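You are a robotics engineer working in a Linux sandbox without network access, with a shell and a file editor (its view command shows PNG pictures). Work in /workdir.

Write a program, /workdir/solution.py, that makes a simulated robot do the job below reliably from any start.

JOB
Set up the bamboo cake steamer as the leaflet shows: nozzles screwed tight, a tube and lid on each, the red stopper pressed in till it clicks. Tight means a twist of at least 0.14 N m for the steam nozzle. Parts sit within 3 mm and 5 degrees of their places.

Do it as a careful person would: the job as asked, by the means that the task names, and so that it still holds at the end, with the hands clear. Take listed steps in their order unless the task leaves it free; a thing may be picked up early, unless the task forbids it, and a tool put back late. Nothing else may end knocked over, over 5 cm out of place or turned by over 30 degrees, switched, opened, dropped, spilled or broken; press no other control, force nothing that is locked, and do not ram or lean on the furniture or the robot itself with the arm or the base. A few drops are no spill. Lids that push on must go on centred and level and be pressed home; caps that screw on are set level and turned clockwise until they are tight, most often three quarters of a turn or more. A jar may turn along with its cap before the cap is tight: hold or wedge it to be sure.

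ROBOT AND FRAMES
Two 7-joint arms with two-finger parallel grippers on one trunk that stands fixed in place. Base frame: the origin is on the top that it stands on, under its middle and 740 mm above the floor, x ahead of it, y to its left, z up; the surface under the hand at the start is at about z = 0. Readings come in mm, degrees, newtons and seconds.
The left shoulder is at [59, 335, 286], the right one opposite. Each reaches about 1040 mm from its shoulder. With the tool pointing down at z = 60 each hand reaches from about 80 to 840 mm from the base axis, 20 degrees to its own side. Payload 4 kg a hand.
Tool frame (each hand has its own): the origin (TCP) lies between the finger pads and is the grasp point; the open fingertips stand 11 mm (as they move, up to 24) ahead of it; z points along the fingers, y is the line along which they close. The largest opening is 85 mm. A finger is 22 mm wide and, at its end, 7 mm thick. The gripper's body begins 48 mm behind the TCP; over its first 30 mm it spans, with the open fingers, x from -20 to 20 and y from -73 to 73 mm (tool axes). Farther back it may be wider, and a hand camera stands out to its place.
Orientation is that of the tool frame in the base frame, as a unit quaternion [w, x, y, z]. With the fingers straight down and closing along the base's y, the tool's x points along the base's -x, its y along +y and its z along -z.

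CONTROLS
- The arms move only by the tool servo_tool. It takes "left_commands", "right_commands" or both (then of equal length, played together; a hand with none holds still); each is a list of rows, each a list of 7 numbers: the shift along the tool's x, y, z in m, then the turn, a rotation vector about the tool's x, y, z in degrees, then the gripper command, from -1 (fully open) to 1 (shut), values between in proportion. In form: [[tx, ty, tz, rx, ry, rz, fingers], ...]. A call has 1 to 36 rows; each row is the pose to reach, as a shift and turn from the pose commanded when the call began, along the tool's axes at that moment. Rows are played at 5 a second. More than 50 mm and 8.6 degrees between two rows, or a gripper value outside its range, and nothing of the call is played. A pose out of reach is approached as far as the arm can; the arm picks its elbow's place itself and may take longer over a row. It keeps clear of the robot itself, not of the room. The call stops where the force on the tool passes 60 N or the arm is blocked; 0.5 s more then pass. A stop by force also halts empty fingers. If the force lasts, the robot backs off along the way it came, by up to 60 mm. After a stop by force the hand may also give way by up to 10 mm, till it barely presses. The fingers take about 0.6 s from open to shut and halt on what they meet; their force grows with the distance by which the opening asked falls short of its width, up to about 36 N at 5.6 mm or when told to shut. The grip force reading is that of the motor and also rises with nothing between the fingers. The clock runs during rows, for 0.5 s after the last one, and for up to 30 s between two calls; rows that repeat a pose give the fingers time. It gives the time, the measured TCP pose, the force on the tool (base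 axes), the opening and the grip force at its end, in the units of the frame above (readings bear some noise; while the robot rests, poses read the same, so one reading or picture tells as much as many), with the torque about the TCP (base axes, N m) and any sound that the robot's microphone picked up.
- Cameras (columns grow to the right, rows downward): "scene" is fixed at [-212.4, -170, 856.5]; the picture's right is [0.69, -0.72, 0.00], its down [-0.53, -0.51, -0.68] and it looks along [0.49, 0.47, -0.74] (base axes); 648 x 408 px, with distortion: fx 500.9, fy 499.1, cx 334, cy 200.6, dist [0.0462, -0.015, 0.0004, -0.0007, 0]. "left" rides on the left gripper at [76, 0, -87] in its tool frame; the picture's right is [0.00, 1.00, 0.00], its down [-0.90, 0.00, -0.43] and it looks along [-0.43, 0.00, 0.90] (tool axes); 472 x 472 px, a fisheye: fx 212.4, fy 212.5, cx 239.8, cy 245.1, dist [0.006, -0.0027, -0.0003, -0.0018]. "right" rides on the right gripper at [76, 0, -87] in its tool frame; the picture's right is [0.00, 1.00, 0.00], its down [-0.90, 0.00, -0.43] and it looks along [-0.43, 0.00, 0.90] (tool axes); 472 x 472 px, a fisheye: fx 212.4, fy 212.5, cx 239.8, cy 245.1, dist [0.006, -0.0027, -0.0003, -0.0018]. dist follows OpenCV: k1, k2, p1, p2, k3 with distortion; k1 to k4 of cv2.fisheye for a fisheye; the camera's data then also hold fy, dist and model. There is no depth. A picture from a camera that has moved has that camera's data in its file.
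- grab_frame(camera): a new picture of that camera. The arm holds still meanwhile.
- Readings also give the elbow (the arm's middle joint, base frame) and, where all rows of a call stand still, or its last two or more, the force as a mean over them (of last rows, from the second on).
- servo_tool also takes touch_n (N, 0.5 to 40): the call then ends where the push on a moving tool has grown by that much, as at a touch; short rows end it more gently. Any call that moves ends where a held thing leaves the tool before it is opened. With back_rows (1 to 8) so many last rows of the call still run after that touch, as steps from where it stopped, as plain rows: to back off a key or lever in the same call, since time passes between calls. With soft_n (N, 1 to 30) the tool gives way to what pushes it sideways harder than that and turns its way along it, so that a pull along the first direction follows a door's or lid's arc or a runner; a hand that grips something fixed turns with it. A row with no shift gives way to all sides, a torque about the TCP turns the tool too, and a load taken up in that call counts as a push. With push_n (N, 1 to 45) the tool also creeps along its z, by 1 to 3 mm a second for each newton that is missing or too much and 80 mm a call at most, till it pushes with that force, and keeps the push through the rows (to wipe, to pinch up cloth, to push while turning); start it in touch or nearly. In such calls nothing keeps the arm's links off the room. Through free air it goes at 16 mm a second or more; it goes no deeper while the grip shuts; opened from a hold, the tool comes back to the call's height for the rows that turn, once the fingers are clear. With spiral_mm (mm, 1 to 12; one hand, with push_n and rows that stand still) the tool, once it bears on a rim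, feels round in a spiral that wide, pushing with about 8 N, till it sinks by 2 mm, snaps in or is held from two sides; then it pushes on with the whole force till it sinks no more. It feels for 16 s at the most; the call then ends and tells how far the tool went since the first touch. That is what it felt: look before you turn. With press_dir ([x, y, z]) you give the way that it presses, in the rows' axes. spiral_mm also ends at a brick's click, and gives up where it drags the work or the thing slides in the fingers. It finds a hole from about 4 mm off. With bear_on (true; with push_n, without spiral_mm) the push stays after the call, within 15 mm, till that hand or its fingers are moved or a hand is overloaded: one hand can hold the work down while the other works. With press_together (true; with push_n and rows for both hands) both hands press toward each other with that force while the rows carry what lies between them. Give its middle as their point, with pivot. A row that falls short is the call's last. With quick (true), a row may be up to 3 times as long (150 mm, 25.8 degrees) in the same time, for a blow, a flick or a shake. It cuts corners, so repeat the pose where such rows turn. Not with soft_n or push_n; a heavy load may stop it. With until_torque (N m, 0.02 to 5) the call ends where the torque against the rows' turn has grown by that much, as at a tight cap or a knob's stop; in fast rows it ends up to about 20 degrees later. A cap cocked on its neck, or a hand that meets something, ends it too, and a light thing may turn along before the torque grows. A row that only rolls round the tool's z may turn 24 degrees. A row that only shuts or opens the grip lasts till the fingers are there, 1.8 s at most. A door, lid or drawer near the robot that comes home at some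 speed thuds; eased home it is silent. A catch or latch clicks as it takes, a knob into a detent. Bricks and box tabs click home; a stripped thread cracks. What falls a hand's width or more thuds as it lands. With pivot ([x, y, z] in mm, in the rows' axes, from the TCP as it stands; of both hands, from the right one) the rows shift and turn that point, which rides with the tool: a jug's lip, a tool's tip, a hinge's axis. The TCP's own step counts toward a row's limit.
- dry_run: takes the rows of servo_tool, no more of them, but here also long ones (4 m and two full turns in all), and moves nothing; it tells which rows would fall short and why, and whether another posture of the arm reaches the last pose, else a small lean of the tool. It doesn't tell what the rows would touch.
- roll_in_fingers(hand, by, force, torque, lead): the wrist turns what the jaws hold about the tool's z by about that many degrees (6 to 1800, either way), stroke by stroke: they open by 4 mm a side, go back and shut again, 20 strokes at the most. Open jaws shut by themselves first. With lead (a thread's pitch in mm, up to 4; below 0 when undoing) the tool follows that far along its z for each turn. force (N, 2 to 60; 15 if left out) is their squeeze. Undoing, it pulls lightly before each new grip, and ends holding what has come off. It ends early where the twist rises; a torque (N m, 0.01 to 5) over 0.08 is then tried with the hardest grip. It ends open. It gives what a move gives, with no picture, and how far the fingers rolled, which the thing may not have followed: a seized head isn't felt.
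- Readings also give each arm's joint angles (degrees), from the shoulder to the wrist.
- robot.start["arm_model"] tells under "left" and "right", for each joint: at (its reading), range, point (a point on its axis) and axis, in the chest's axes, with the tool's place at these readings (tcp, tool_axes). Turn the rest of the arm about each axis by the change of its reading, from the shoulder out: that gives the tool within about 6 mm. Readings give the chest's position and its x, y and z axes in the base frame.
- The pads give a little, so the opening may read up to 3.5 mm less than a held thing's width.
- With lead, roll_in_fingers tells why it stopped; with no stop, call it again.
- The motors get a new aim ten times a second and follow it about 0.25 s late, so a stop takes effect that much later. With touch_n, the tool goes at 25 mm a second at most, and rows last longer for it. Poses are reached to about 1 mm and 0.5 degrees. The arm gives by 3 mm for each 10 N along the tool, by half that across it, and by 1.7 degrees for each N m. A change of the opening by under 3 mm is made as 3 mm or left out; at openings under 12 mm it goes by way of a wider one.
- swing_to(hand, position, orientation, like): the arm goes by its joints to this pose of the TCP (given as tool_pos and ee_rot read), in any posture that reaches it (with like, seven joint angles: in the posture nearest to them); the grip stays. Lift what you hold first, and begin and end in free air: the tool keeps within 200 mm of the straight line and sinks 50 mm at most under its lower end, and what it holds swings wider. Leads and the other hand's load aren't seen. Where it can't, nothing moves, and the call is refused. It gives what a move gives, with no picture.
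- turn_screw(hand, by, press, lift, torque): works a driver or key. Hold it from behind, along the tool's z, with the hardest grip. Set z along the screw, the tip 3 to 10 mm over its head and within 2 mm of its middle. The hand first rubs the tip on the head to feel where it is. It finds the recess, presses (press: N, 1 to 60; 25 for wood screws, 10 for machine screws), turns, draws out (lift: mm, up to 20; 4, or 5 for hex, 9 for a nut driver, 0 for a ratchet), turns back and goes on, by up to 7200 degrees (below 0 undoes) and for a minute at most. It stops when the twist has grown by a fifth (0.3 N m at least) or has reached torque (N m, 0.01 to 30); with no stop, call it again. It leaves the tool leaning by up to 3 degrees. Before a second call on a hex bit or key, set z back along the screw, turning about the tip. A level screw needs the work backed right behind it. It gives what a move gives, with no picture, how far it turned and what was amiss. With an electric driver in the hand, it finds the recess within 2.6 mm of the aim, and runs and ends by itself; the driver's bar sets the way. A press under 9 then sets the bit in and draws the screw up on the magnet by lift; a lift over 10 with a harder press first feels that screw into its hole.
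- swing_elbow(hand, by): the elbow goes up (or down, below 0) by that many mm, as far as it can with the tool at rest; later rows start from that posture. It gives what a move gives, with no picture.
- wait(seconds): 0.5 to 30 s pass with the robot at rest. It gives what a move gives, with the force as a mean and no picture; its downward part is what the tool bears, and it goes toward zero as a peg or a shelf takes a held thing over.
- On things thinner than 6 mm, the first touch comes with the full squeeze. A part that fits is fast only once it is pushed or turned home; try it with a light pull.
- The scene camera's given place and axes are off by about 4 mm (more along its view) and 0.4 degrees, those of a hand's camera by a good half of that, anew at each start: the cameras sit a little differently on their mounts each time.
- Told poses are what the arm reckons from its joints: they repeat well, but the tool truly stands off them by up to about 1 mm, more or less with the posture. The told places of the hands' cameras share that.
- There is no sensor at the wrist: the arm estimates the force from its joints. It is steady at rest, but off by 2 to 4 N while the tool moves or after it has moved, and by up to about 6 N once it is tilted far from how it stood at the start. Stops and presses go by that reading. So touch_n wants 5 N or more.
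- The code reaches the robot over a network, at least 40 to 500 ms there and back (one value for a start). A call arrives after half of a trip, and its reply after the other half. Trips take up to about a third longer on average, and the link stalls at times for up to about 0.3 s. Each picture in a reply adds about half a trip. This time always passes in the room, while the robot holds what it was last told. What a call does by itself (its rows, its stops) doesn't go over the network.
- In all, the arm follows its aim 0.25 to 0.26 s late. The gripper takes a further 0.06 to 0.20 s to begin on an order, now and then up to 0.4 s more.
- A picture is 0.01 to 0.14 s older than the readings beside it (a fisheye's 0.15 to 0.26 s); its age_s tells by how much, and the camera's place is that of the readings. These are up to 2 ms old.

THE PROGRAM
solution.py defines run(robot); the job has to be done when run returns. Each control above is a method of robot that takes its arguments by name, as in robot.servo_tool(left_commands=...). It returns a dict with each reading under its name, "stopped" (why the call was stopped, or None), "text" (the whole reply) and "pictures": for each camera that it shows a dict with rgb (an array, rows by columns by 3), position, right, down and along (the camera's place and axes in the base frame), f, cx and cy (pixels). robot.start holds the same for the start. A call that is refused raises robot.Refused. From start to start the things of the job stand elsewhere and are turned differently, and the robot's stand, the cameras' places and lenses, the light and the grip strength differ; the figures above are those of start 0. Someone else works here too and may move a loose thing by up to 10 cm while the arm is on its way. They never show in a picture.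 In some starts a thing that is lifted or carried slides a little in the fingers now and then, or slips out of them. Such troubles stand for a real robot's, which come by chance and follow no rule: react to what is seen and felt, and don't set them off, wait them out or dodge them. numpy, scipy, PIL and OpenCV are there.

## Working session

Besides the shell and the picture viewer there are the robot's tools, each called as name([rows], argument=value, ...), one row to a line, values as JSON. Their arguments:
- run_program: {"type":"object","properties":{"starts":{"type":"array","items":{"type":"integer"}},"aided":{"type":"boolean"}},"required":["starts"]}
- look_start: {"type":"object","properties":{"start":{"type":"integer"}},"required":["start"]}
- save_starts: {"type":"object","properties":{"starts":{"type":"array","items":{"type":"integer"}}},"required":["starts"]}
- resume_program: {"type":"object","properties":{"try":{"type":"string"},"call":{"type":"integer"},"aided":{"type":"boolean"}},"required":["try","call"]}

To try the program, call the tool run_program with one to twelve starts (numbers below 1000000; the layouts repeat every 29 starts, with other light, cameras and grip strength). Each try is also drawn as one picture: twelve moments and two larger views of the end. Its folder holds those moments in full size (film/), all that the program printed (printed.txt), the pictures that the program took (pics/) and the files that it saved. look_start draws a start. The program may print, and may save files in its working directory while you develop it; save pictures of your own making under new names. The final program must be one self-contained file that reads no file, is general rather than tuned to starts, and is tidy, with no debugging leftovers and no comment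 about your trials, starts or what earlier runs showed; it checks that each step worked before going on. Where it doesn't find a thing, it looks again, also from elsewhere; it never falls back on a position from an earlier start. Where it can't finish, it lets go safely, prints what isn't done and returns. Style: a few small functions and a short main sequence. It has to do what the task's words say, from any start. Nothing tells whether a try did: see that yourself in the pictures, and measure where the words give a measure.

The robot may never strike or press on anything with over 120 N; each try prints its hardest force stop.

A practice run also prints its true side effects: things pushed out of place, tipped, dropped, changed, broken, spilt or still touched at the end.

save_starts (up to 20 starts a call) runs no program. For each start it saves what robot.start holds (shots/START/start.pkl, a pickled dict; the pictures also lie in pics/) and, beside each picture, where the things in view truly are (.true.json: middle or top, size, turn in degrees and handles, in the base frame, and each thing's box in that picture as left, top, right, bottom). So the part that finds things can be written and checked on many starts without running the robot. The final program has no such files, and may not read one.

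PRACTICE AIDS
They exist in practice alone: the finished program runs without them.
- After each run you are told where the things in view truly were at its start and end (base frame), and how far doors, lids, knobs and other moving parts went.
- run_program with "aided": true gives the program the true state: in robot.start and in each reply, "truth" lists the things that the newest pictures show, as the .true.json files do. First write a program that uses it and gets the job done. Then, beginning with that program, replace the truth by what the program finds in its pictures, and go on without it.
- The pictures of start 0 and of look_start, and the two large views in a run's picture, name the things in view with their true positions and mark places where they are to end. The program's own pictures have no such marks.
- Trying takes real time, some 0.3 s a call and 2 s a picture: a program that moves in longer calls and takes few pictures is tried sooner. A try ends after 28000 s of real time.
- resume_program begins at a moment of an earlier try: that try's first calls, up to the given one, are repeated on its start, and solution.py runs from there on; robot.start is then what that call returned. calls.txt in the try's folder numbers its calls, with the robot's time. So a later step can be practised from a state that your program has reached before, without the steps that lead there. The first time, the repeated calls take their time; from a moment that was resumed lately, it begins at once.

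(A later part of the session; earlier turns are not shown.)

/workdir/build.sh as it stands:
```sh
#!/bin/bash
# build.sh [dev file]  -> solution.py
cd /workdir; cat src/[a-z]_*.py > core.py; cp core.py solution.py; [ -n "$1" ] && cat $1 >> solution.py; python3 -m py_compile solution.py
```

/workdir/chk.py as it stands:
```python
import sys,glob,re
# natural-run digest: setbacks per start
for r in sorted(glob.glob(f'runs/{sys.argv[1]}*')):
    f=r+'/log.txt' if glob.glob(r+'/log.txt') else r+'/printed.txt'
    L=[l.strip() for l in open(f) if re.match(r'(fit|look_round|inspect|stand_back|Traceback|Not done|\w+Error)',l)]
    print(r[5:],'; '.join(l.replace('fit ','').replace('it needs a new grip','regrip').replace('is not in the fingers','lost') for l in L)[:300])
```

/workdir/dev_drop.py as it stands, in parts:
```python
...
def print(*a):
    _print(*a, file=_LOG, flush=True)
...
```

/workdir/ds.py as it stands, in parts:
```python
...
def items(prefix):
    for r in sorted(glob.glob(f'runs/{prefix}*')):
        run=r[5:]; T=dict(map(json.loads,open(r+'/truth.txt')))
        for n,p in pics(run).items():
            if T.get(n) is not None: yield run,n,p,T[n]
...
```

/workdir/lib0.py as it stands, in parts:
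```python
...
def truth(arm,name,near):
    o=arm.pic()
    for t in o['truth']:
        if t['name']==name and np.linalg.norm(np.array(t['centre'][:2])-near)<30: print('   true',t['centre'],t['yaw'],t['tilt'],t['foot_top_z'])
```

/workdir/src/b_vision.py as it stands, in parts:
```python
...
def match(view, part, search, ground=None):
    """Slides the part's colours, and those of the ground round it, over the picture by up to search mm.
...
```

run_program(starts=[141,142,143,144,145,146,147,148,149,150,151,152], aided=true)

```text
start 141: the program ran to its end; ended at 691 s after 267 calls; force stops 0; side effects: none; picture: runs/019_start141/film.png
truly, at the start (base frame, mm): steam chest middle [293.0, 536.0, 48.0], turned -117.0 degrees; bamboo tube middle [286.0, 35.0, 40.0], turned -177.0 degrees; tube lid middle [538.0, 471.0, 17.0], turned -132.0 degrees; bamboo tube middle [108.0, 78.0, 40.0], turned -47.0 degrees; tube lid middle [404.0, 352.0, 17.0], turned -64.0 degrees; bamboo tube middle [589.0, 422.0, 40.0], turned 95.0 degrees; tube lid middle [87.0, 190.0, 17.0], turned -166.0 degrees; steam nozzle middle [334.0, 141.0, 14.0], turned -159.0 degrees; steam nozzle middle [423.0, 195.0, 14.0], turned -66.0 degrees; steam nozzle middle [213.0, 197.0, 14.0], turned -4.0 degrees; filler stopper middle [459.0, 442.0, 15.0], turned -36.0 degrees
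truly, at the end (base frame, mm): steam chest middle [293.0, 536.0, 48.0], turned -117.0 degrees; bamboo tube middle [269.0, 490.0, 126.0], turned -65.0 degrees; tube lid middle [343.0, 637.0, 175.0], turned -94.0 degrees; bamboo tube middle [306.0, 563.0, 126.0], turned -29.0 degrees; tube lid middle [306.0, 564.0, 175.0], turned -57.0 degrees; bamboo tube middle [343.0, 636.0, 126.0], turned 114.0 degrees; tube lid middle [269.0, 490.0, 175.0], turned -92.0 degrees; steam nozzle middle [269.0, 490.0, 95.0], turned -159.0 degrees; steam nozzle middle [306.0, 563.0, 95.0], turned 8.0 degrees; steam nozzle middle [343.0, 636.0, 95.0], turned 161.0 degrees; filler stopper middle [236.0, 424.0, 98.0], turned -24.0 degrees; leaflet middle [-6.0, 603.0, 133.0], turned 44.0 degrees

start 142: the program ran to its end; ended at 729 s after 256 calls; force stops 0; side effects: none; picture: runs/019_start142/film.png
truly, at the start (base frame, mm): steam chest middle [402.0, 158.0, 48.0], turned -96.0 degrees; bamboo tube middle [177.0, 309.0, 40.0], turned -87.0 degrees; tube lid middle [136.0, 112.0, 17.0], turned -151.0 degrees; bamboo tube middle [463.0, 565.0, 40.0], turned 54.0 degrees; tube lid middle [200.0, 40.0, 17.0], turned -2.0 degrees; bamboo tube middle [200.0, -44.0, 40.0], turned 179.0 degrees; tube lid middle [273.0, 569.0, 17.0], turned -149.0 degrees; steam nozzle middle [133.0, 193.0, 14.0], turned -171.0 degrees; steam nozzle middle [395.0, -109.0, 14.0], turned 102.0 degrees; steam nozzle middle [432.0, 412.0, 14.0], turned -51.0 degrees; filler stopper middle [258.0, 238.0, 15.0], turned -82.0 degrees; leaflet middle [655.0, 73.0, 133.0], turned -81.0 degrees
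truly, at the end (base frame, mm): steam chest middle [402.0, 158.0, 48.0], turned -96.0 degrees; bamboo tube middle [405.0, 188.0, 126.0], turned -132.0 degrees; tube lid middle [404.0, 188.0, 175.0], turned -135.0 degrees; bamboo tube middle [413.0, 269.0, 126.0], turned -25.0 degrees; tube lid middle [396.0, 106.0, 175.0], turned 57.0 degrees; bamboo tube middle [397.0, 107.0, 126.0], turned -130.0 degrees; tube lid middle [413.0, 268.0, 175.0], turned 136.0 degrees; steam nozzle middle [405.0, 188.0, 95.0], turned 101.0 degrees; steam nozzle middle [397.0, 107.0, 95.0], turned 115.0 degrees; steam nozzle middle [414.0, 270.0, 95.0], turned 168.0 degrees; filler stopper middle [389.0, 33.0, 98.0], turned -112.0 degrees; grated palm sugar jar middle [710.0, 520.0, 55.0], turned -96.0 degrees; coarse rice flour box middle [730.0, 650.0, 80.0], turned -82.0 degrees

start 143: the program ran to its end; ended at 722 s after 253 calls; force stops 0; side effects: none; picture: runs/019_start143/film.png
truly, at the start (base frame, mm): steam chest middle [388.0, 12.0, 48.0], turned -90.0 degrees; bamboo tube middle [236.0, 334.0, 40.0], turned -95.0 degrees; tube lid middle [240.0, -203.0, 17.0], turned -43.0 degrees; bamboo tube middle [439.0, 274.0, 40.0], turned 139.0 degrees; tube lid middle [298.0, -394.0, 17.0], turned -175.0 degrees; bamboo tube middle [406.0, -352.0, 40.0], turned -141.0 degrees; tube lid middle [102.0, -14.0, 17.0], turned 55.0 degrees; steam nozzle middle [248.0, 270.0, 14.0], turned 95.0 degrees; steam nozzle middle [160.0, -150.0, 14.0], turned -123.0 degrees; steam nozzle middle [345.0, 254.0, 14.0], turned 16.0 degrees; filler stopper middle [194.0, 29.0, 15.0], turned -32.0 degrees; leaflet middle [641.0, 75.0, 133.0], turned -79.0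 degrees; kopitiam cup middle [697.0, -532.0, 33.0], turned -60.0 degrees
truly, at the end (base frame, mm): steam chest middle [388.0, 12.0, 48.0], turned -90.0 degrees; bamboo tube middle [388.0, 124.0, 126.0], turned 110.0 degrees; tube lid middle [389.0, 42.0, 175.0], turned -72.0 degrees; bamboo tube middle [388.0, 42.0, 126.0], turned 118.0 degrees; tube lid middle [388.0, -39.0, 175.0], turned -78.0 degrees; bamboo tube middle [388.0, -40.0, 126.0], turned -78.0 degrees; tube lid middle [387.0, 125.0, 175.0], turned 52.0 degrees; steam nozzle middle [387.0, 124.0, 95.0], turned 5.0 degrees; steam nozzle middle [388.0, -40.0, 95.0], turned -76.0 degrees; steam nozzle middle [388.0, 42.0, 95.0], turned -6.0 degrees; filler stopper middle [389.0, -114.0, 98.0], turned -84.0 degrees; kopitiam cup middle [697.0, -532.0, 33.0], turned -60.0 degrees; coarse rice flour box middle [730.0, 500.0, 80.0], turned -82.0 degrees

start 144: the program ran to its end; ended at 703 s after 240 calls; force stops 0; side effects: none; picture: runs/019_start144/film.png
truly, at the start (base frame, mm): steam chest middle [425.0, -91.0, 48.0], turned -94.0 degrees; bamboo tube middle [411.0, 196.0, 40.0], turned -122.0 degrees; tube lid middle [201.0, -236.0, 17.0], turned -165.0 degrees; bamboo tube middle [140.0, 162.0, 40.0], turned -67.0 degrees; tube lid middle [262.0, 175.0, 17.0], turned -9.0 degrees; bamboo tube middle [165.0, -42.0, 40.0], turned -37.0 degrees; tube lid middle [225.0, 282.0, 17.0], turned -178.0 degrees; steam nozzle middle [445.0, 358.0, 14.0], turned -41.0 degrees; steam nozzle middle [470.0, -343.0, 14.0], turned 160.0 degrees; steam nozzle middle [282.0, 89.0, 14.0], turned 57.0 degrees; filler stopper middle [250.0, -160.0, 15.0], turned 73.0 degrees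; leaflet middle [655.0, -107.0, 133.0], turned -92.0 degrees
truly, at the end (base frame, mm): steam chest middle [425.0, -91.0, 48.0], turned -94.0 degrees; bamboo tube middle [432.0, 20.0, 126.0], turned -161.0 degrees; tube lid middle [420.0, -143.0, 175.0], turned -128.0 degrees; bamboo tube middle [426.0, -61.0, 126.0], turned -63.0 degrees; tube lid middle [426.0, -62.0, 175.0], turned -32.0 degrees; bamboo tube middle [421.0, -142.0, 126.0], turned 0.0 degrees; tube lid middle [432.0, 21.0, 175.0], turned 99.0 degrees; steam nozzle middle [432.0, 21.0, 95.0], turned -101.0 degrees; steam nozzle middle [421.0, -143.0, 95.0], turned 24.0 degrees; filler stopper middle [416.0, -217.0, 98.0], turned 28.0 degrees; kopitiam cup middle [697.0, -582.0, 33.0], turned -60.0 degrees; coarse rice flour box middle [730.0, 450.0, 80.0], turned -82.0 degrees

start 145: the program ran to its end; ended at 759 s after 281 calls; force stops 0; side effects: none; picture: runs/019_start145/film.png
truly, at the start (base frame, mm): steam chest middle [375.0, 278.0, 48.0], turned -96.0 degrees; bamboo tube middle [310.0, 564.0, 40.0], turned -14.0 degrees; tube lid middle [58.0, 142.0, 17.0], turned 155.0 degrees; bamboo tube middle [490.0, 523.0, 40.0], turned -115.0 degrees; tube lid middle [129.0, 208.0, 17.0], turned 79.0 degrees; bamboo tube middle [250.0, -38.0, 40.0], turned 17.0 degrees; tube lid middle [212.0, 146.0, 17.0], turned 20.0 degrees; steam nozzle middle [215.0, 427.0, 14.0], turned -8.0 degrees; steam nozzle middle [339.0, -49.0, 14.0], turned -117.0 degrees; steam nozzle middle [197.0, 526.0, 14.0], turned -176.0 degrees; filler stopper middle [202.0, 228.0, 15.0], turned -145.0 degrees; leaflet middle [642.0, 204.0, 133.0], turned -105.0 degrees; grated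 palm sugar jar middle [710.0, 620.0, 55.0], turned -96.0 degrees
truly, at the end (base frame, mm): steam chest middle [375.0, 278.0, 48.0], turned -96.0 degrees; bamboo tube middle [387.0, 390.0, 126.0], turned -47.0 degrees; tube lid middle [370.0, 227.0, 175.0], turned 101.0 degrees; bamboo tube middle [379.0, 308.0, 126.0], turned -132.0 degrees; tube lid middle [388.0, 390.0, 175.0], turned 72.0 degrees; bamboo tube middle [370.0, 227.0, 126.0], turned 65.0 degrees; tube lid middle [379.0, 307.0, 175.0], turned 99.0 degrees; steam nozzle middle [378.0, 308.0, 95.0], turned 149.0 degrees; steam nozzle middle [369.0, 226.0, 95.0], turned -134.0 degrees; steam nozzle middle [387.0, 389.0, 95.0], turned 74.0 degrees; filler stopper middle [361.0, 153.0, 98.0], turned -137.0 degrees; grated palm sugar jar middle [710.0, 620.0, 55.0], turned -96.0 degrees

start 146: the program ran to its end; ended at 709 s after 259 calls; force stops 0; side effects: none; picture: runs/019_start146/film.png
truly, at the start (base frame, mm): steam chest middle [383.0, 41.0, 48.0], turned 96.0 degrees; bamboo tube middle [351.0, 297.0, 40.0], turned -45.0 degrees; tube lid middle [280.0, -229.0, 17.0], turned 73.0 degrees; bamboo tube middle [178.0, 380.0, 40.0], turned 3.0 degrees; tube lid middle [87.0, -153.0, 17.0], turned 135.0 degrees; bamboo tube middle [204.0, -101.0, 40.0], turned 85.0 degrees; tube lid middle [130.0, 31.0, 17.0], turned -103.0 degrees; steam nozzle middle [217.0, -30.0, 14.0], turned -150.0 degrees; steam nozzle middle [109.0, -79.0, 14.0], turned 94.0 degrees; steam nozzle middle [219.0, 78.0, 14.0], turned -117.0 degrees; filler stopper middle [346.0, -224.0, 15.0], turned 44.0 degrees; leaflet middle [618.0, 31.0, 133.0], turned -88.0 degrees; kopitiam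 cup middle [647.0, -482.0, 33.0], turned -60.0 degrees
truly, at the end (base frame, mm): steam chest middle [383.0, 41.0, 48.0], turned 96.0 degrees; bamboo tube middle [386.0, 11.0, 126.0], turned -76.0 degrees; tube lid middle [393.0, -71.0, 175.0], turned 99.0 degrees; bamboo tube middle [377.0, 92.0, 126.0], turned -103.0 degrees; tube lid middle [385.0, 12.0, 175.0], turned -174.0 degrees; bamboo tube middle [394.0, -71.0, 126.0], turned 125.0 degrees; tube lid middle [377.0, 92.0, 175.0], turned -91.0 degrees; steam nozzle middle [395.0, -70.0, 95.0], turned 146.0 degrees; steam nozzle middle [377.0, 93.0, 95.0], turned -7.0 degrees; filler stopper middle [370.0, 166.0, 98.0], turned 92.0 degrees; coarse rice flour box middle [680.0, 550.0, 80.0], turned -82.0 degrees; kopitiam cup middle [647.0, -482.0, 33.0], turned -60.0 degrees; grated palm sugar jar middle [660.0, 420.0, 55.0], turned -96.0 degrees

start 147: the program ran to its end; ended at 697 s after 267 calls; force stops 0; side effects: none; picture: runs/019_start147/film.png
truly, at the start (base frame, mm): steam chest middle [423.0, 285.0, 48.0], turned 103.0 degrees; bamboo tube middle [501.0, 558.0, 40.0], turned 49.0 degrees; tube lid middle [298.0, -68.0, 17.0], turned -30.0 degrees; bamboo tube middle [177.0, 263.0, 40.0], turned -151.0 degrees; tube lid middle [523.0, -116.0, 17.0], turned 27.0 degrees; bamboo tube middle [220.0, -95.0, 40.0], turned -37.0 degrees; tube lid middle [405.0, 26.0, 17.0], turned 66.0 degrees; steam nozzle middle [99.0, 427.0, 14.0], turned -176.0 degrees; steam nozzle middle [258.0, -199.0, 14.0], turned 6.0 degrees; steam nozzle middle [294.0, 16.0, 14.0], turned 90.0 degrees; filler stopper middle [111.0, 65.0, 15.0], turned -59.0 degrees; leaflet middle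 [675.0, 245.0, 133.0], turned -87.0 degrees; grated palm sugar jar middle [710.0, 520.0, 55.0], turned -96.0 degrees
truly, at the end (base frame, mm): steam chest middle [423.0, 285.0, 48.0], turned 103.0 degrees; bamboo tube middle [412.0, 336.0, 126.0], turned -97.0 degrees; tube lid middle [430.0, 257.0, 175.0], turned 28.0 degrees; bamboo tube middle [430.0, 257.0, 126.0], turned 169.0 degrees; tube lid middle [448.0, 177.0, 175.0], turned 54.0 degrees; bamboo tube middle [447.0, 176.0, 126.0], turned 33.0 degrees; tube lid middle [413.0, 337.0, 175.0], turned 114.0 degrees; steam nozzle middle [412.0, 336.0, 95.0], turned -177.0 degrees; steam nozzle middle [448.0, 176.0, 95.0], turned 72.0 degrees; steam nozzle middle [430.0, 256.0, 95.0], turned 138.0 degrees; filler stopper middle [396.0, 408.0, 98.0], turned 11.0 degrees; grated palm sugar jar middle [710.0, 520.0, 55.0], turned -96.0 degrees; coarse rice flour box middle [730.0, 650.0, 80.0], turned -82.0 degrees

start 148: the program ran to its end; ended at 676 s after 244 calls; force stops 0; side effects: none; picture: runs/019_start148/film.png
truly, at the start (base frame, mm): steam chest middle [376.0, 43.0, 48.0], turned -84.0 degrees; bamboo tube middle [442.0, 304.0, 40.0], turned 88.0 degrees; tube lid middle [219.0, -2.0, 17.0], turned 0.0 degrees; bamboo tube middle [220.0, 295.0, 40.0], turned 76.0 degrees; tube lid middle [129.0, 38.0, 17.0], turned -37.0 degrees; bamboo tube middle [244.0, -333.0, 40.0], turned 118.0 degrees; tube lid middle [119.0, -46.0, 17.0], turned 98.0 degrees; steam nozzle middle [205.0, 157.0, 14.0], turned -129.0 degrees; steam nozzle middle [225.0, -128.0, 14.0], turned 132.0 degrees; steam nozzle middle [68.0, -141.0, 14.0], turned -107.0 degrees; filler stopper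 middle [471.0, -203.0, 15.0], turned 49.0 degrees; leaflet middle [631.0, 46.0, 133.0], turned -88.0 degrees; kopitiam cup middle [697.0, -482.0, 33.0], turned -60.0 degrees
truly, at the end (base frame, mm): steam chest middle [375.0, 43.0, 48.0], turned -84.0 degrees; bamboo tube middle [363.0, 155.0, 126.0], turned 70.0 degrees; tube lid middle [371.0, 72.0, 175.0], turned 22.0 degrees; bamboo tube middle [372.0, 73.0, 126.0], turned -48.0 degrees; tube lid middle [363.0, 154.0, 175.0], turned -43.0 degrees; bamboo tube middle [380.0, -9.0, 126.0], turned 163.0 degrees; tube lid middle [380.0, -9.0, 175.0], turned 147.0 degrees; steam nozzle middle [364.0, 155.0, 95.0], turned -159.0 degrees; steam nozzle middle [372.0, 73.0, 95.0], turned -177.0 degrees; steam nozzle middle [380.0, -9.0, 95.0], turned -57.0 degrees; filler stopper middle [388.0, -82.0, 98.0], turned 51.0 degrees; coarse rice flour box middle [730.0, 550.0, 80.0], turned -82.0 degrees; kopitiam cup middle [697.0, -482.0, 33.0], turned -60.0 degrees; grated palm sugar jar middle [710.0, 420.0, 55.0], turned -96.0 degrees

start 149: the program ran to its end; ended at 687 s after 256 calls; force stops 0; side effects: none; picture: runs/019_start149/film.png
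truly, at the start (base frame, mm): steam chest middle [361.0, 48.0, 48.0], turned -92.0 degrees; bamboo tube middle [326.0, 418.0, 40.0], turned 131.0 degrees; tube lid middle [128.0, -16.0, 17.0], turned -152.0 degrees; bamboo tube middle [420.0, 330.0, 40.0], turned -115.0 degrees; tube lid middle [224.0, -46.0, 17.0], turned 120.0 degrees; bamboo tube middle [414.0, -278.0, 40.0], turned -86.0 degrees; tube lid middle [307.0, 309.0, 17.0], turned -89.0 degrees; steam nozzle middle [201.0, 233.0, 14.0], turned 141.0 degrees; steam nozzle middle [282.0, -224.0, 14.0], turned -151.0 degrees; steam nozzle middle [125.0, 103.0, 14.0], turned -146.0 degrees; filler stopper middle [210.0, 54.0, 15.0], turned -2.0 degrees; leaflet middle [599.0, 129.0, 133.0], turned -80.0 degrees; grated palm sugar jar middle [710.0, 420.0, 55.0], turned -96.0 degrees
truly, at the end (base frame, mm): steam chest middle [361.0, 48.0, 48.0], turned -92.0 degrees; bamboo tube middle [365.0, 160.0, 126.0], turned 70.0 degrees; tube lid middle [362.0, 78.0, 175.0], turned -138.0 degrees; bamboo tube middle [362.0, 79.0, 126.0], turned -156.0 degrees; tube lid middle [358.0, -3.0, 175.0], turned 159.0 degrees; bamboo tube middle [358.0, -3.0, 126.0], turned -22.0 degrees; tube lid middle [364.0, 159.0, 175.0], turned 166.0 degrees; filler stopper middle [356.0, -78.0, 98.0], turned -48.0 degrees; coarse rice flour box middle [730.0, 550.0, 80.0], turned -82.0 degrees; kopitiam cup middle [697.0, -482.0, 33.0], turned -60.0 degrees; grated palm sugar jar middle [710.0, 420.0, 55.0], turned -96.0 degrees

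start 150: the program ran to its end; ended at 761 s after 272 calls; force stops 0; side effects: none; picture: runs/019_start150/film.png
truly, at the start (base frame, mm): steam chest middle [450.0, 155.0, 48.0], turned 82.0 degrees; bamboo tube middle [233.0, 621.0, 40.0], turned -144.0 degrees; tube lid middle [247.0, -158.0, 17.0], turned -9.0 degrees; bamboo tube middle [165.0, 288.0, 40.0], turned 57.0 degrees; tube lid middle [278.0, 288.0, 17.0], turned -61.0 degrees; bamboo tube middle [273.0, 56.0, 40.0], turned 148.0 degrees; tube lid middle [197.0, 423.0, 17.0], turned 155.0 degrees; steam nozzle middle [458.0, 507.0, 14.0], turned -165.0 degrees; steam nozzle middle [151.0, 200.0, 14.0], turned 47.0 degrees; steam nozzle middle [48.0, 172.0, 14.0], turned 100.0 degrees; filler stopper middle [278.0, 209.0, 15.0], turned 179.0 degrees; grated palm sugar jar middle [710.0, 620.0, 55.0], turned -96.0 degrees; coarse rice flour box middle [730.0, 750.0, 80.0], turned -82.0 degrees
truly, at the end (base frame, mm): steam chest middle [450.0, 155.0, 48.0], turned 82.0 degrees; bamboo tube middle [458.0, 207.0, 126.0], turned 96.0 degrees; tube lid middle [436.0, 45.0, 175.0], turned 38.0 degrees; bamboo tube middle [447.0, 126.0, 126.0], turned 20.0 degrees; tube lid middle [447.0, 127.0, 175.0], turned -106.0 degrees; bamboo tube middle [435.0, 45.0, 126.0], turned 176.0 degrees; tube lid middle [458.0, 208.0, 175.0], turned 65.0 degrees; steam nozzle middle [457.0, 207.0, 95.0], turned 144.0 degrees; steam nozzle middle [446.0, 126.0, 95.0], turned -53.0 degrees; steam nozzle middle [435.0, 44.0, 95.0], turned 50.0 degrees; filler stopper middle [467.0, 280.0, 98.0], turned -165.0 degrees; grated palm sugar jar middle [710.0, 620.0, 55.0], turned -96.0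 degrees

start 151: the program ran to its end; ended at 719 s after 257 calls; force stops 0; side effects: none; picture: runs/019_start151/film.png
truly, at the start (base frame, mm): steam chest middle [430.0, 75.0, 48.0], turned -95.0 degrees; bamboo tube middle [201.0, 394.0, 40.0], turned -96.0 degrees; tube lid middle [76.0, -240.0, 17.0], turned -48.0 degrees; bamboo tube middle [277.0, 254.0, 40.0], turned 31.0 degrees; tube lid middle [219.0, -159.0, 17.0], turned 76.0 degrees; bamboo tube middle [250.0, -85.0, 40.0], turned -79.0 degrees; tube lid middle [126.0, -79.0, 17.0], turned -156.0 degrees; steam nozzle middle [270.0, 443.0, 14.0], turned 180.0 degrees; steam nozzle middle [445.0, -230.0, 14.0], turned 48.0 degrees; steam nozzle middle [230.0, 102.0, 14.0], turned 70.0 degrees; filler stopper middle [114.0, 212.0, 15.0], turned 13.0 degrees; leaflet middle [673.0, 24.0, 133.0], turned -87.0 degrees
truly, at the end (base frame, mm): steam chest middle [430.0, 75.0, 48.0], turned -95.0 degrees; bamboo tube middle [441.0, 187.0, 126.0], turned 131.0 degrees; tube lid middle [426.0, 25.0, 175.0], turned -20.0 degrees; bamboo tube middle [433.0, 105.0, 126.0], turned -19.0 degrees; tube lid middle [433.0, 105.0, 175.0], turned 122.0 degrees; bamboo tube middle [426.0, 24.0, 126.0], turned -40.0 degrees; tube lid middle [441.0, 188.0, 175.0], turned -121.0 degrees; steam nozzle middle [425.0, 24.0, 95.0], turned 59.0 degrees; steam nozzle middle [433.0, 105.0, 95.0], turned 10.0 degrees; filler stopper middle [418.0, -50.0, 98.0], turned -16.0 degrees; coarse rice flour box middle [730.0, 550.0, 80.0], turned -82.0 degrees; kopitiam cup middle [697.0, -482.0, 33.0], turned -60.0 degrees; grated palm sugar jar middle [710.0, 420.0, 55.0], turned -96.0 degrees

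start 152: the program ran to its end; ended at 665 s after 244 calls; force stops 0; side effects: none; picture: runs/019_start152/film.png
truly, at the start (base frame, mm): steam chest middle [389.0, -17.0, 48.0], turned -100.0 degrees; bamboo tube middle [240.0, 174.0, 40.0], turned -114.0 degrees; tube lid middle [217.0, -67.0, 17.0], turned 86.0 degrees; bamboo tube middle [415.0, 280.0, 40.0], turned -111.0 degrees; tube lid middle [137.0, 107.0, 17.0], turned 12.0 degrees; bamboo tube middle [393.0, -350.0, 40.0], turned -147.0 degrees; tube lid middle [365.0, 453.0, 17.0], turned -12.0 degrees; steam nozzle middle [37.0, 121.0, 14.0], turned 28.0 degrees; steam nozzle middle [293.0, -305.0, 14.0], turned 37.0 degrees; steam nozzle middle [183.0, 254.0, 14.0], turned 119.0 degrees; filler stopper middle [348.0, 274.0, 15.0], turned 177.0 degrees; leaflet middle [654.0, 59.0, 133.0], turned -89.0 degrees; grated palm sugar jar middle [710.0, 370.0, 55.0], turned -96.0 degrees
truly, at the end (base frame, mm): steam chest middle [389.0, -17.0, 48.0], turned -100.0 degrees; bamboo tube middle [394.0, 12.0, 126.0], turned 179.0 degrees; tube lid middle [380.0, -69.0, 175.0], turned 122.0 degrees; bamboo tube middle [408.0, 93.0, 126.0], turned -151.0 degrees; tube lid middle [395.0, 11.0, 175.0], turned 33.0 degrees; bamboo tube middle [380.0, -69.0, 126.0], turned -78.0 degrees; tube lid middle [408.0, 92.0, 175.0], turned -91.0 degrees; steam nozzle middle [380.0, -69.0, 95.0], turned 7.0 degrees; filler stopper middle [367.0, -141.0, 98.0], turned 132.0 degrees; kopitiam cup middle [697.0, -532.0, 33.0], turned -60.0 degrees; coarse rice flour box middle [730.0, 500.0, 80.0], turned -82.0 degrees
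```

```bash
cd /workdir && ./build.sh && python3 chk.py 019; python3 ev.py 019 '' 300 | grep -v "^019" | cut -c1-340
```

```text
019_start141 nozzle 1 - the nozzle lost; lid 1 - regrip
019_start142 nozzle 2 - the nozzle lost
019_start143 
019_start144 
019_start145 nozzle 2 - regrip; lid 3 - regrip
019_start146 
019_start147 nozzle 1 - regrip
019_start148 
019_start149 nozzle 2 - the nozzle lost
019_start150 nozzle 3 - the nozzle lost; lid 1 - regrip
019_start151 lid 1 - regrip
019_start152 
   nozzle 1 c333,141l |LOST c271,104l IN
   nozzle 2 c132,193r |LOST c187,189r IN
   stopper 0 c200,229r SPIRAL IN
   stopper 0 c469,-198r SPIRAL IN
   nozzle 2 c124,103l |LOST c107,179r IN
   nozzle 3 c48,172r |LOST c98,120r IN
   nozzle 3 c271,438l SPIRAL IN
```

```bash
cd /workdir && cat > t33.py <<'EOF'
import glob,json,re,numpy as np
D={k:[] for k in('lid-tube','tube-nozzle','lid-nozzle','tilt','z')}; tw=[]
for r in sorted(sum((glob.glob(f'runs/{p}*') for p in ('015','016','018','019')),[])):
    T=[t for n,t in map(json.loads,open(r+'/truth.txt'))]; last=T[-2]
    nz=[t for tt in T[-25:] for t in tt if t['name']=='steam nozzle' and 93<t['centre'][2]<97][::-1]
    for l in last:
        if l['name']=='tube lid' and l['centre'][2]>150:
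            g=lambda a,b:float(np.hypot(*(np.array(a['centre'])-b['centre'])[:2]))
            t=[t for t in last if t['name']=='bamboo tube' and g(t,l)<20]; n=[x for x in nz if g(x,l)<20]
            D['tilt']+=[l['tilt']]+[min(x['tilt'],180-x['tilt']) for x in t]; D['z'].append(l['centre'][2])
            if t: D['lid-tube'].append(g(l,t[0]))
            if n: D['lid-nozzle'].append(g(l,n[0]))
            if t and n: D['tube-nozzle'].append(g(t[0],n[0]))
from collections import Counter
for k,v in D.items(): print(k,len(v),sorted(Counter(np.round(v,1).tolist()).items()))
EOF
python3 t33.py; grep -h "roll_in" runs/019*/log.txt | grep -o "rose to[^'\"]*" | cut -c1-90 | sort | uniq -c | sort -rn | head; grep -h "roll_in" runs/019_start141/log.txt | sed 's/  */ /g' | cut -c1-330 | head -2; grep -ho "'heard': '[a-z ,]*'" runs/01[589]*/log.txt | sort | uniq -c
```

```text
lid-tube 116 [(0.0, 32), (1.0, 60), (1.4, 24)]
tube-nozzle 116 [(0.0, 63), (1.0, 43), (1.4, 10)]
lid-nozzle 116 [(0.0, 25), (1.0, 46), (1.4, 41), (2.0, 1), (2.2, 3)]
tilt 232 [(0, 232)]
z 116 [(175.0, 116)]
     36 rose to the torque asked for {
 #82 202.3 l roll_in by=720 force=20 torqu=0.25 lead=1.5 [269.2 489.6 115.6 -75.5 -0.5] F[-1.4 1.5 0.8] Tz-0.02 o44.4 J[-84 26 -60 133 36 39 72] {'fingers rolled': 720.0, 'strokes': 6}
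 #88 250.6 l roll_in by=720 force=20 torqu=0.25 lead=1.5 [269.5 489.2 116.2 -28.4 0.1] F[-2.2 -0.1 1.6] Tz-0.14 o44.4 J[-76 20 -47 134 27 35 36] the twist at the wrist rose to the torque asked for {'fingers rolled': 359.0, 'strokes': 5}
     33 'heard': 'snap'
     18 'heard': 'thud'
      1 'heard': 'thud, thud'
```

```bash
cd /workdir && cat > t34.py <<'EOF'
import glob,json,re,numpy as np
out=[]
for r in sorted(sum((glob.glob(f'runs/{p}*') for p in ('015','018','019')),[])):
    T={n:t for n,t in map(json.loads,open(r+'/truth.txt'))}; before=None; rolled=[]; pic=None; done=False
    for l in open(r+'/log.txt'):
        if m:=re.match(r'\s+#(\d+) pic',l):
            pic=int(m[1])
            if done:
                a=min((t for t in T[pic] if t['name']=='steam nozzle'),key=lambda t:np.hypot(*(np.array(t['centre'][:2])-xy)))
                out.append((round((before['yaw']-a['yaw']+180)%360-180),round(sum(rolled)),r[5:],a['centre'][2])); done=False; rolled=[]
        elif 'insert: True' in l:
            H=[t for t in T[pic] if t['name']=='steam nozzle' and t['centre'][2]>105]; before=H[0] if H else None
        elif m:=re.search(r"roll_in.*?\[\s*(\S+)\s+(\S+).*'fingers rolled': ([\d.]+)",l):
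            rolled.append(float(m[3])); xy=np.array([float(m[1]),float(m[2])]); done='rose to' in l
out.sort(); print(len(out)); print([o[0] for o in out]); print(sorted(o[1] for o in out)); print(out[:3],out[-3:],{o[3] for o in out})
EOF
python3 t34.py
```

```text
100
[-8, -6, -5, -5, -5, -5, -5, -5, -5, -4, -4, -4, -4, -4, -4, -4, -4, -4, -4, -4, -4, -4, -3, -3, -3, -3, -3, -3, -3, -3, -3, -3, -3, -3, -3, -3, -3, -3, -2, -2, -2, -2, -2, -2, -2, -2, -2, -2, -2, -2, -2, -2, -2, -2, -2, -1, -1, -1, -1, -1, -1, -1, -1, -1, -1, -1, -1, -1, -1, 0, 0, 0, 0, 0, 0, 0, 0, 0, 0, 0, 0, 0, 0, 0, 0, 0, 0, 0, 0, 0, 0, 1, 1, 1, 1, 1, 1, 1, 2, 3]
[1042, 1042, 1042, 1042, 1053, 1054, 1055, 1055, 1059, 1059, 1059, 1059, 1059, 1059, 1059, 1060, 1060, 1062, 1063, 1063, 1063, 1063, 1065, 1065, 1065, 1065, 1065, 1065, 1065, 1067, 1067, 1068, 1068, 1068, 1068, 1068, 1069, 1069, 1069, 1069, 1069, 1069, 1069, 1069, 1069, 1069, 1069, 1070, 1070, 1070, 1070, 1070, 1071, 1073, 1073, 1073, 1073, 1074, 1074, 1074, 1074, 1074, 1075, 1075, 1075, 1076, 1078, 1078, 1078, 1078, 1078, 1078, 1078, 1078, 1078, 1078, 1079, 1079, 1079, 1079, 1079, 1079, 1080, 1080, 1080, 1080, 1080, 1081, 1081, 1081, 1083, 1083, 1083, 1084, 1084, 1084, 1084, 1084, 1085, 1085]
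[(-8, 1083, '018_start113', 95.0), (-6, 1059, '015_start11', 95.0), (-5, 1063, '018_start23', 95.0)] [(1, 1080, '019_start143', 95.0), (2, 1074, '019_start141', 95.0), (3, 1059, '019_start151', 95.0)] {95.0}
```

```bash
cd /workdir && rm -rf src_v6 && cp -r src src_v6 && ./build.sh dev_drop.py
```

```text
(no output)
```

run_program(starts=[28,113,116,153,154,155,156,157], aided=true)

```text
start 28: the program ran to its end; ended at 1238 s after 500 calls; force stops 0; side effects: none; picture: runs/020_start28/film.png
truly, at the start (base frame, mm): steam chest middle [425.0, -91.0, 48.0], turned -94.0 degrees; bamboo tube middle [411.0, 196.0, 40.0], turned -122.0 degrees; tube lid middle [201.0, -236.0, 17.0], turned -165.0 degrees; bamboo tube middle [140.0, 162.0, 40.0], turned -67.0 degrees; tube lid middle [262.0, 175.0, 17.0], turned -9.0 degrees; bamboo tube middle [165.0, -42.0, 40.0], turned -37.0 degrees; tube lid middle [225.0, 282.0, 17.0], turned -178.0 degrees; steam nozzle middle [445.0, 358.0, 14.0], turned -41.0 degrees; steam nozzle middle [470.0, -343.0, 14.0], turned 160.0 degrees; steam nozzle middle [282.0, 89.0, 14.0], turned 57.0 degrees; filler stopper middle [250.0, -160.0, 15.0], turned 73.0 degrees; leaflet middle [655.0, -107.0, 133.0], turned -92.0 degrees; grated palm sugar jar middle [710.0, 320.0, 55.0], turned -96.0 degrees
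truly, at the end (base frame, mm): steam chest middle [425.0, -91.0, 48.0], turned -94.0 degrees; bamboo tube middle [432.0, 21.0, 126.0], turned 147.0 degrees; tube lid middle [341.0, -18.0, 15.0], turned -53.0 degrees; bamboo tube middle [426.0, -61.0, 126.0], turned 39.0 degrees; tube lid middle [421.0, -143.0, 175.0], turned -34.0 degrees; bamboo tube middle [421.0, -143.0, 126.0], turned 12.0 degrees; tube lid middle [426.0, -60.0, 175.0], turned 91.0 degrees; steam nozzle middle [432.0, 21.0, 95.0], turned -62.0 degrees; steam nozzle middle [421.0, -143.0, 95.0], turned 19.0 degrees; steam nozzle middle [427.0, -61.0, 95.0], turned -114.0 degrees; filler stopper middle [416.0, -217.0, 98.0], turned 36.0 degrees; kopitiam cup middle [697.0, -582.0, 33.0], turned -60.0 degrees; coarse rice flour box middle [730.0, 450.0, 80.0], turned -82.0 degrees
FAILED lid 3

start 113: the program ran to its end; ended at 1806 s after 794 calls; force stops 0; side effects: none; picture: runs/020_start113/film.png
truly, at the start (base frame, mm): steam chest middle [402.0, 159.0, 48.0], turned -96.0 degrees; bamboo tube middle [177.0, 309.0, 40.0], turned -87.0 degrees; tube lid middle [136.0, 112.0, 17.0], turned -151.0 degrees; bamboo tube middle [463.0, 566.0, 40.0], turned 54.0 degrees; tube lid middle [200.0, 40.0, 17.0], turned -2.0 degrees; bamboo tube middle [200.0, -44.0, 40.0], turned 179.0 degrees; tube lid middle [272.0, 569.0, 17.0], turned -149.0 degrees; steam nozzle middle [133.0, 193.0, 14.0], turned -171.0 degrees; steam nozzle middle [395.0, -109.0, 14.0], turned 102.0 degrees; steam nozzle middle [432.0, 412.0, 14.0], turned -51.0 degrees; filler stopper middle [258.0, 238.0, 15.0], turned -82.0 degrees; leaflet middle [655.0, 73.0, 133.0], turned -81.0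 degrees; grated palm sugar jar middle [710.0, 520.0, 55.0], turned -96.0 degrees
truly, at the end (base frame, mm): steam chest middle [402.0, 159.0, 48.0], turned -96.0 degrees; bamboo tube middle [405.0, 188.0, 126.0], turned 58.0 degrees; tube lid middle [405.0, 188.0, 175.0], turned -136.0 degrees; bamboo tube middle [413.0, 270.0, 126.0], turned -2.0 degrees; tube lid middle [396.0, 106.0, 175.0], turned 47.0 degrees; bamboo tube middle [396.0, 107.0, 126.0], turned -136.0 degrees; tube lid middle [413.0, 269.0, 175.0], turned 133.0 degrees; filler stopper middle [389.0, 33.0, 98.0], turned -107.0 degrees; grated palm sugar jar middle [710.0, 520.0, 55.0], turned -96.0 degrees; coarse rice flour box middle [730.0, 650.0, 80.0], turned -82.0 degrees

start 116: the program ran to its end; ended at 2147 s after 1100 calls; force stops 0; side effects: none; picture: runs/020_start116/film.png
truly, at the start (base frame, mm): steam chest middle [375.0, 278.0, 48.0], turned -96.0 degrees; bamboo tube middle [310.0, 564.0, 40.0], turned -14.0 degrees; tube lid middle [58.0, 142.0, 17.0], turned 155.0 degrees; bamboo tube middle [490.0, 523.0, 40.0], turned -115.0 degrees; tube lid middle [129.0, 208.0, 17.0], turned 79.0 degrees; bamboo tube middle [250.0, -38.0, 40.0], turned 17.0 degrees; tube lid middle [212.0, 146.0, 17.0], turned 20.0 degrees; steam nozzle middle [215.0, 427.0, 14.0], turned -8.0 degrees; steam nozzle middle [339.0, -49.0, 14.0], turned -117.0 degrees; steam nozzle middle [197.0, 526.0, 14.0], turned -176.0 degrees; filler stopper middle [202.0, 228.0, 15.0], turned -145.0 degrees; leaflet middle [642.0, 204.0, 133.0], turned -105.0 degrees; grated palm sugar jar middle [710.0, 620.0, 55.0], turned -96.0 degrees
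truly, at the end (base frame, mm): steam chest middle [375.0, 278.0, 48.0], turned -96.0 degrees; bamboo tube middle [378.0, 308.0, 126.0], turned -119.0 degrees; tube lid middle [58.0, 142.0, 17.0], turned 155.0 degrees; bamboo tube middle [225.0, 85.0, 21.0], turned -66.0 degrees; tube lid middle [129.0, 208.0, 17.0], turned 79.0 degrees; bamboo tube middle [369.0, 227.0, 126.0], turned 62.0 degrees; tube lid middle [212.0, 146.0, 17.0], turned 20.0 degrees; steam nozzle middle [378.0, 308.0, 95.0], turned -25.0 degrees; steam nozzle middle [369.0, 226.0, 95.0], turned -155.0 degrees; steam nozzle middle [387.0, 389.0, 95.0], turned 84.0 degrees; filler stopper middle [361.0, 153.0, 98.0], turned -53.0 degrees; kopitiam cup middle [697.0, -282.0, 33.0], turned -60.0 degrees; grated palm sugar jar middle [710.0, 620.0, 55.0], turned -96.0 degrees
 "solution.py", line 761, in survey
    cell.note(arm.look())
              ~~~~~~~~^^
  File "solution.py", line 736, in look
    return self.view(self.cell.call("grab_frame", camera=self.side)["pictures"][self.side])
                     ~~~~~~~~~~~~~~^^^^^^^^^^^^^^^^^^^^^^^^^^^^^^^^
  File "solution.py", line 1214, in _dropcall
    return _call2(self, control, **kw)
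  File "solution.py", line 1142, in _dcall
    if _S['n'] > 1100 or self.readings['clock'] > 2600: raise SystemExit('budget')
                                                        ^^^^^^^^^^^^^^^^^^^^^^^^^^
SystemExit: budget

start 153: the program ran to its end; ended at 1086 s after 430 calls; force stops 0; side effects: none; picture: runs/020_start153/film.png
truly, at the start (base frame, mm): steam chest middle [323.0, 71.0, 48.0], turned -93.0 degrees; bamboo tube middle [468.0, 332.0, 40.0], turned 113.0 degrees; tube lid middle [284.0, -180.0, 17.0], turned 141.0 degrees; bamboo tube middle [113.0, -8.0, 40.0], turned -155.0 degrees; tube lid middle [194.0, -107.0, 17.0], turned 16.0 degrees; bamboo tube middle [363.0, -307.0, 40.0], turned -92.0 degrees; tube lid middle [151.0, 375.0, 17.0], turned -119.0 degrees; steam nozzle middle [191.0, 11.0, 14.0], turned -94.0 degrees; steam nozzle middle [152.0, -317.0, 14.0], turned -122.0 degrees; steam nozzle middle [91.0, -171.0, 14.0], turned -1.0 degrees; filler stopper middle [140.0, 116.0, 15.0], turned 67.0 degrees; leaflet middle [607.0, 27.0, 133.0], turned -96.0 degrees; kopitiam cup middle [647.0, -482.0, 33.0], turned -60.0 degrees; grated palm sugar jar middle [660.0, 420.0, 55.0], turned -96.0 degrees
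truly, at the end (base frame, mm): steam chest middle [323.0, 71.0, 48.0], turned -92.0 degrees; bamboo tube middle [328.0, 183.0, 126.0], turned -54.0 degrees; tube lid middle [322.0, 18.0, 175.0], turned 140.0 degrees; bamboo tube middle [325.0, 101.0, 126.0], turned 12.0 degrees; tube lid middle [325.0, 101.0, 175.0], turned 32.0 degrees; bamboo tube middle [321.0, 18.0, 126.0], turned -10.0 degrees; tube lid middle [328.0, 182.0, 175.0], turned -167.0 degrees; steam nozzle middle [325.0, 101.0, 95.0], turned -113.0 degrees; steam nozzle middle [321.0, 19.0, 95.0], turned -140.0 degrees; steam nozzle middle [328.0, 183.0, 95.0], turned 144.0 degrees; filler stopper middle [318.0, -55.0, 98.0], turned 21.0 degrees; coarse rice flour box middle [680.0, 550.0, 80.0], turned -82.0 degrees; kopitiam cup middle [647.0, -482.0, 33.0], turned -60.0 degrees; grated palm sugar jar middle [660.0, 420.0, 55.0], turned -96.0 degrees

start 154: the program ran to its end; ended at 981 s after 387 calls; force stops 0; side effects: none; picture: runs/020_start154/film.png
truly, at the start (base frame, mm): steam chest middle [361.0, -99.0, 48.0], turned -83.0 degrees; bamboo tube middle [237.0, 289.0, 40.0], turned -40.0 degrees; tube lid middle [419.0, -360.0, 17.0], turned 95.0 degrees; bamboo tube middle [419.0, 236.0, 40.0], turned 48.0 degrees; tube lid middle [186.0, 111.0, 17.0], turned -2.0 degrees; bamboo tube middle [307.0, -362.0, 40.0], turned 113.0 degrees; tube lid middle [442.0, 351.0, 17.0], turned 110.0 degrees; steam nozzle middle [236.0, 191.0, 14.0], turned 74.0 degrees; steam nozzle middle [225.0, -350.0, 14.0], turned 169.0 degrees; steam nozzle middle [110.0, 67.0, 14.0], turned 124.0 degrees; filler stopper middle [216.0, -28.0, 15.0], turned -121.0 degrees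; leaflet middle [650.0, -165.0, 133.0], turned -80.0 degrees; grated palm sugar jar middle [710.0, 320.0, 55.0], turned -96.0 degrees
truly, at the end (base frame, mm): steam chest middle [361.0, -99.0, 48.0], turned -83.0 degrees; bamboo tube middle [347.0, 12.0, 126.0], turned -173.0 degrees; tube lid middle [358.0, -69.0, 175.0], turned -166.0 degrees; bamboo tube middle [358.0, -69.0, 126.0], turned 131.0 degrees; tube lid middle [368.0, -151.0, 175.0], turned -25.0 degrees; bamboo tube middle [368.0, -151.0, 126.0], turned -75.0 degrees; tube lid middle [346.0, 13.0, 175.0], turned 40.0 degrees; steam nozzle middle [368.0, -150.0, 95.0], turned -137.0 degrees; steam nozzle middle [358.0, -69.0, 95.0], turned 12.0 degrees; filler stopper middle [378.0, -224.0, 98.0], turned -167.0 degrees; kopitiam cup middle [697.0, -582.0, 33.0], turned -60.0 degrees; coarse rice flour box middle [730.0, 450.0, 80.0], turned -82.0 degrees

start 155: the program ran to its end; ended at 1592 s after 629 calls; force stops 0; side effects: none; picture: runs/020_start155/film.png
truly, at the start (base frame, mm): steam chest middle [390.0, -76.0, 48.0], turned 90.0 degrees; bamboo tube middle [436.0, 240.0, 40.0], turned -101.0 degrees; tube lid middle [241.0, -80.0, 17.0], turned -102.0 degrees; bamboo tube middle [277.0, 226.0, 40.0], turned -150.0 degrees; tube lid middle [130.0, -118.0, 17.0], turned -139.0 degrees; bamboo tube middle [419.0, -322.0, 40.0], turned -178.0 degrees; tube lid middle [201.0, 84.0, 17.0], turned 55.0 degrees; steam nozzle middle [404.0, 338.0, 14.0], turned -153.0 degrees; steam nozzle middle [237.0, -5.0, 14.0], turned -68.0 degrees; steam nozzle middle [114.0, -9.0, 14.0], turned 179.0 degrees; filler stopper middle [96.0, 89.0, 15.0], turned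 37.0 degrees; leaflet middle [631.0, 36.0, 133.0], turned -81.0 degrees
truly, at the end (base frame, mm): steam chest middle [391.0, -76.0, 48.0], turned 90.0 degrees; bamboo tube middle [391.0, -24.0, 126.0], turned 151.0 degrees; tube lid middle [389.0, -188.0, 175.0], turned -78.0 degrees; bamboo tube middle [390.0, -107.0, 126.0], turned 95.0 degrees; tube lid middle [391.0, -25.0, 175.0], turned -96.0 degrees; bamboo tube middle [389.0, -188.0, 126.0], turned -43.0 degrees; tube lid middle [390.0, -107.0, 175.0], turned -7.0 degrees; steam nozzle middle [391.0, -24.0, 95.0], turned 21.0 degrees; steam nozzle middle [390.0, -106.0, 95.0], turned -150.0 degrees; steam nozzle middle [390.0, -188.0, 95.0], turned -85.0 degrees; filler stopper middle [391.0, 50.0, 98.0], turned -4.0 degrees; kopitiam cup middle [697.0, -582.0, 33.0], turned -60.0 degrees; coarse rice flour box middle [730.0, 450.0, 80.0], turned -82.0 degrees

start 156: the program ran to its end; ended at 1110 s after 450 calls; force stops 0; side effects: none; picture: runs/020_start156/film.png
truly, at the start (base frame, mm): steam chest middle [400.0, -64.0, 48.0], turned 97.0 degrees; bamboo tube middle [423.0, 228.0, 40.0], turned 175.0 degrees; tube lid middle [214.0, -408.0, 17.0], turned 142.0 degrees; bamboo tube middle [233.0, 240.0, 40.0], turned 100.0 degrees; tube lid middle [371.0, -491.0, 17.0], turned -91.0 degrees; bamboo tube middle [218.0, -214.0, 40.0], turned 46.0 degrees; tube lid middle [355.0, 337.0, 17.0], turned 124.0 degrees; steam nozzle middle [202.0, 25.0, 14.0], turned -120.0 degrees; steam nozzle middle [193.0, -109.0, 14.0], turned -24.0 degrees; steam nozzle middle [130.0, -15.0, 14.0], turned 160.0 degrees; filler stopper middle [188.0, 100.0, 15.0], turned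 -12.0 degrees; leaflet middle [664.0, -98.0, 133.0], turned -96.0 degrees
truly, at the end (base frame, mm): steam chest middle [400.0, -64.0, 48.0], turned 97.0 degrees; bamboo tube middle [404.0, -94.0, 126.0], turned 167.0 degrees; tube lid middle [404.0, -94.0, 175.0], turned 105.0 degrees; bamboo tube middle [394.0, -12.0, 126.0], turned 74.0 degrees; tube lid middle [415.0, -174.0, 175.0], turned -23.0 degrees; bamboo tube middle [414.0, -175.0, 126.0], turned 79.0 degrees; tube lid middle [395.0, -13.0, 175.0], turned 48.0 degrees; steam nozzle middle [394.0, -12.0, 95.0], turned -101.0 degrees; steam nozzle middle [414.0, -175.0, 95.0], turned 8.0 degrees; steam nozzle middle [404.0, -94.0, 95.0], turned 127.0 degrees; filler stopper middle [384.0, 61.0, 98.0], turned -50.0 degrees; kopitiam cup middle [697.0, -582.0, 33.0], turned -60.0 degrees; coarse rice flour box middle [730.0, 450.0, 80.0], turned -82.0 degrees

start 157: the program ran to its end; ended at 1401 s after 575 calls; force stops 0; side effects: none; picture: runs/020_start157/film.png
truly, at the start (base frame, mm): steam chest middle [418.0, 164.0, 48.0], turned 85.0 degrees; bamboo tube middle [231.0, 398.0, 40.0], turned -7.0 degrees; tube lid middle [351.0, -273.0, 17.0], turned 28.0 degrees; bamboo tube middle [129.0, 435.0, 40.0], turned 70.0 degrees; tube lid middle [341.0, -81.0, 17.0], turned -81.0 degrees; bamboo tube middle [55.0, 149.0, 40.0], turned -149.0 degrees; tube lid middle [282.0, 474.0, 17.0], turned 63.0 degrees; steam nozzle middle [221.0, 165.0, 14.0], turned 46.0 degrees; steam nozzle middle [259.0, 88.0, 14.0], turned -43.0 degrees; steam nozzle middle [160.0, 274.0, 14.0], turned 99.0 degrees; filler stopper middle [454.0, -172.0, 15.0], turned -3.0 degrees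; leaflet middle [662.0, 219.0, 133.0], turned -92.0 degrees; kopitiam cup middle [697.0, -382.0, 33.0], turned -60.0 degrees
truly, at the end (base frame, mm): steam chest middle [418.0, 164.0, 48.0], turned 85.0 degrees; bamboo tube middle [415.0, 134.0, 126.0], turned -124.0 degrees; tube lid middle [407.0, 51.0, 175.0], turned 70.0 degrees; bamboo tube middle [422.0, 215.0, 126.0], turned -48.0 degrees; tube lid middle [415.0, 133.0, 175.0], turned -156.0 degrees; bamboo tube middle [408.0, 52.0, 126.0], turned -56.0 degrees; tube lid middle [422.0, 215.0, 175.0], turned -12.0 degrees; steam nozzle middle [415.0, 134.0, 95.0], turned 47.0 degrees; steam nozzle middle [408.0, 52.0, 95.0], turned -14.0 degrees; steam nozzle middle [422.0, 216.0, 95.0], turned 90.0 degrees; filler stopper middle [428.0, 289.0, 98.0], turned 31.0 degrees; grated palm sugar jar middle [710.0, 520.0, 55.0], turned -96.0 degrees; coarse rice flour box middle [730.0, 650.0, 80.0], turned -82.0 degrees
```

```bash
cd /workdir && ./build.sh && python3 ev.py 020 '' 330 | grep -E "start|FAILED|NOGO|BUMP|MET|\.\.\.|found|Trace" | cut -c1-380; grep -c "^DROP" runs/020*/log.txt | tr '\n' ' '
```

```text
020_start113
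020_start116
020_start153
020_start154
020_start155
   nozzle 3 c112,-10r |LOST #65T(75,-22,17,109) c237,-5r DROP |LOST #76T(298,38,17,110),(75,-22,17,109) c284,224/L109lh70 c73,-20/L109lh70 |LOST #110T(298,38,17,110),(106,-26,17,112) c105,-26/L109lh-110 put240,-210L109 o42.0 | #125T(298,38,17,110),(238,-208,17,109) c236,-208/L109lh-90 put210,0L0 o42.9 | #139T(298,38,17,110) c297,41/L109rh-1...ut270,120L0 |LOST c214,-18l IN
020_start156
   tube 2 c423,228l x c341,219l DROP |LOST #195T(287,169,21,90) c287,170/L90lh-90 put210,-150L90 o41.1 | #219T(218,-158,21,90) c218,-158/L90lh-60 put210,-150L90 o41.1 | #232T(234,-174,21,90) c234,-174/L90lh-70 put210,-180L90 o40.0 | #245T(211,-180,20,90) c210,-180/L90lh-50 put270,-210L0 o40.3 | c263,-207l DROP |LOST #271T(311,-235,21,90) ...0,-210L0 o40.3 | c265,-206l IN
020_start157
   tube 3 c55,147r DROP |LOST #188T(184,18,21,90) c183,16/L90rh-80 put180,90L90 o40.7 | #205T(181,82,21,90) c180,80/L90rh-60 put270,60L90 o40.5 | #221T(268,60,21,90) c267,58/L90rh-50 put270,60L0 |LOST #232T(94,171,21,90) c93,170/L90rh-70 put210,120L90 |LOST #243T(227,115,21,90) c226,114/L90rh-70 put270,60L90 o41.6 | #259T(272,63,21,90) c2...ut270,60L0 o40.5 | c263,63r IN
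   tube 2 c231,396l DROP |LOST #308T(250,323,21,90) c248,322/L90rh-50 put270,300L0 o41.6 | c265,294l |NOGO |LOST #345T(213,313,21,90) c208,314/L90rh-50 put270,270L0 o40.5 | #363T(263,267,40,180) c262,266l |LOST #377T(275,333,21,90) c271,334/L90lh60 put270,-120L0 o40.5 | #395T(274,-120,40,180) c275,-121l IN
020_start28
   lid 3 #446T(341,-18,15,123) |no lid is found within reach FAILED
runs/020_start113/log.txt:6 runs/020_start116/log.txt:5 runs/020_start153/log.txt:5 runs/020_start154/log.txt:6 runs/020_start155/log.txt:5 runs/020_start156/log.txt:5 runs/020_start157/log.txt:5 runs/020_start28/log.txt:5 
```

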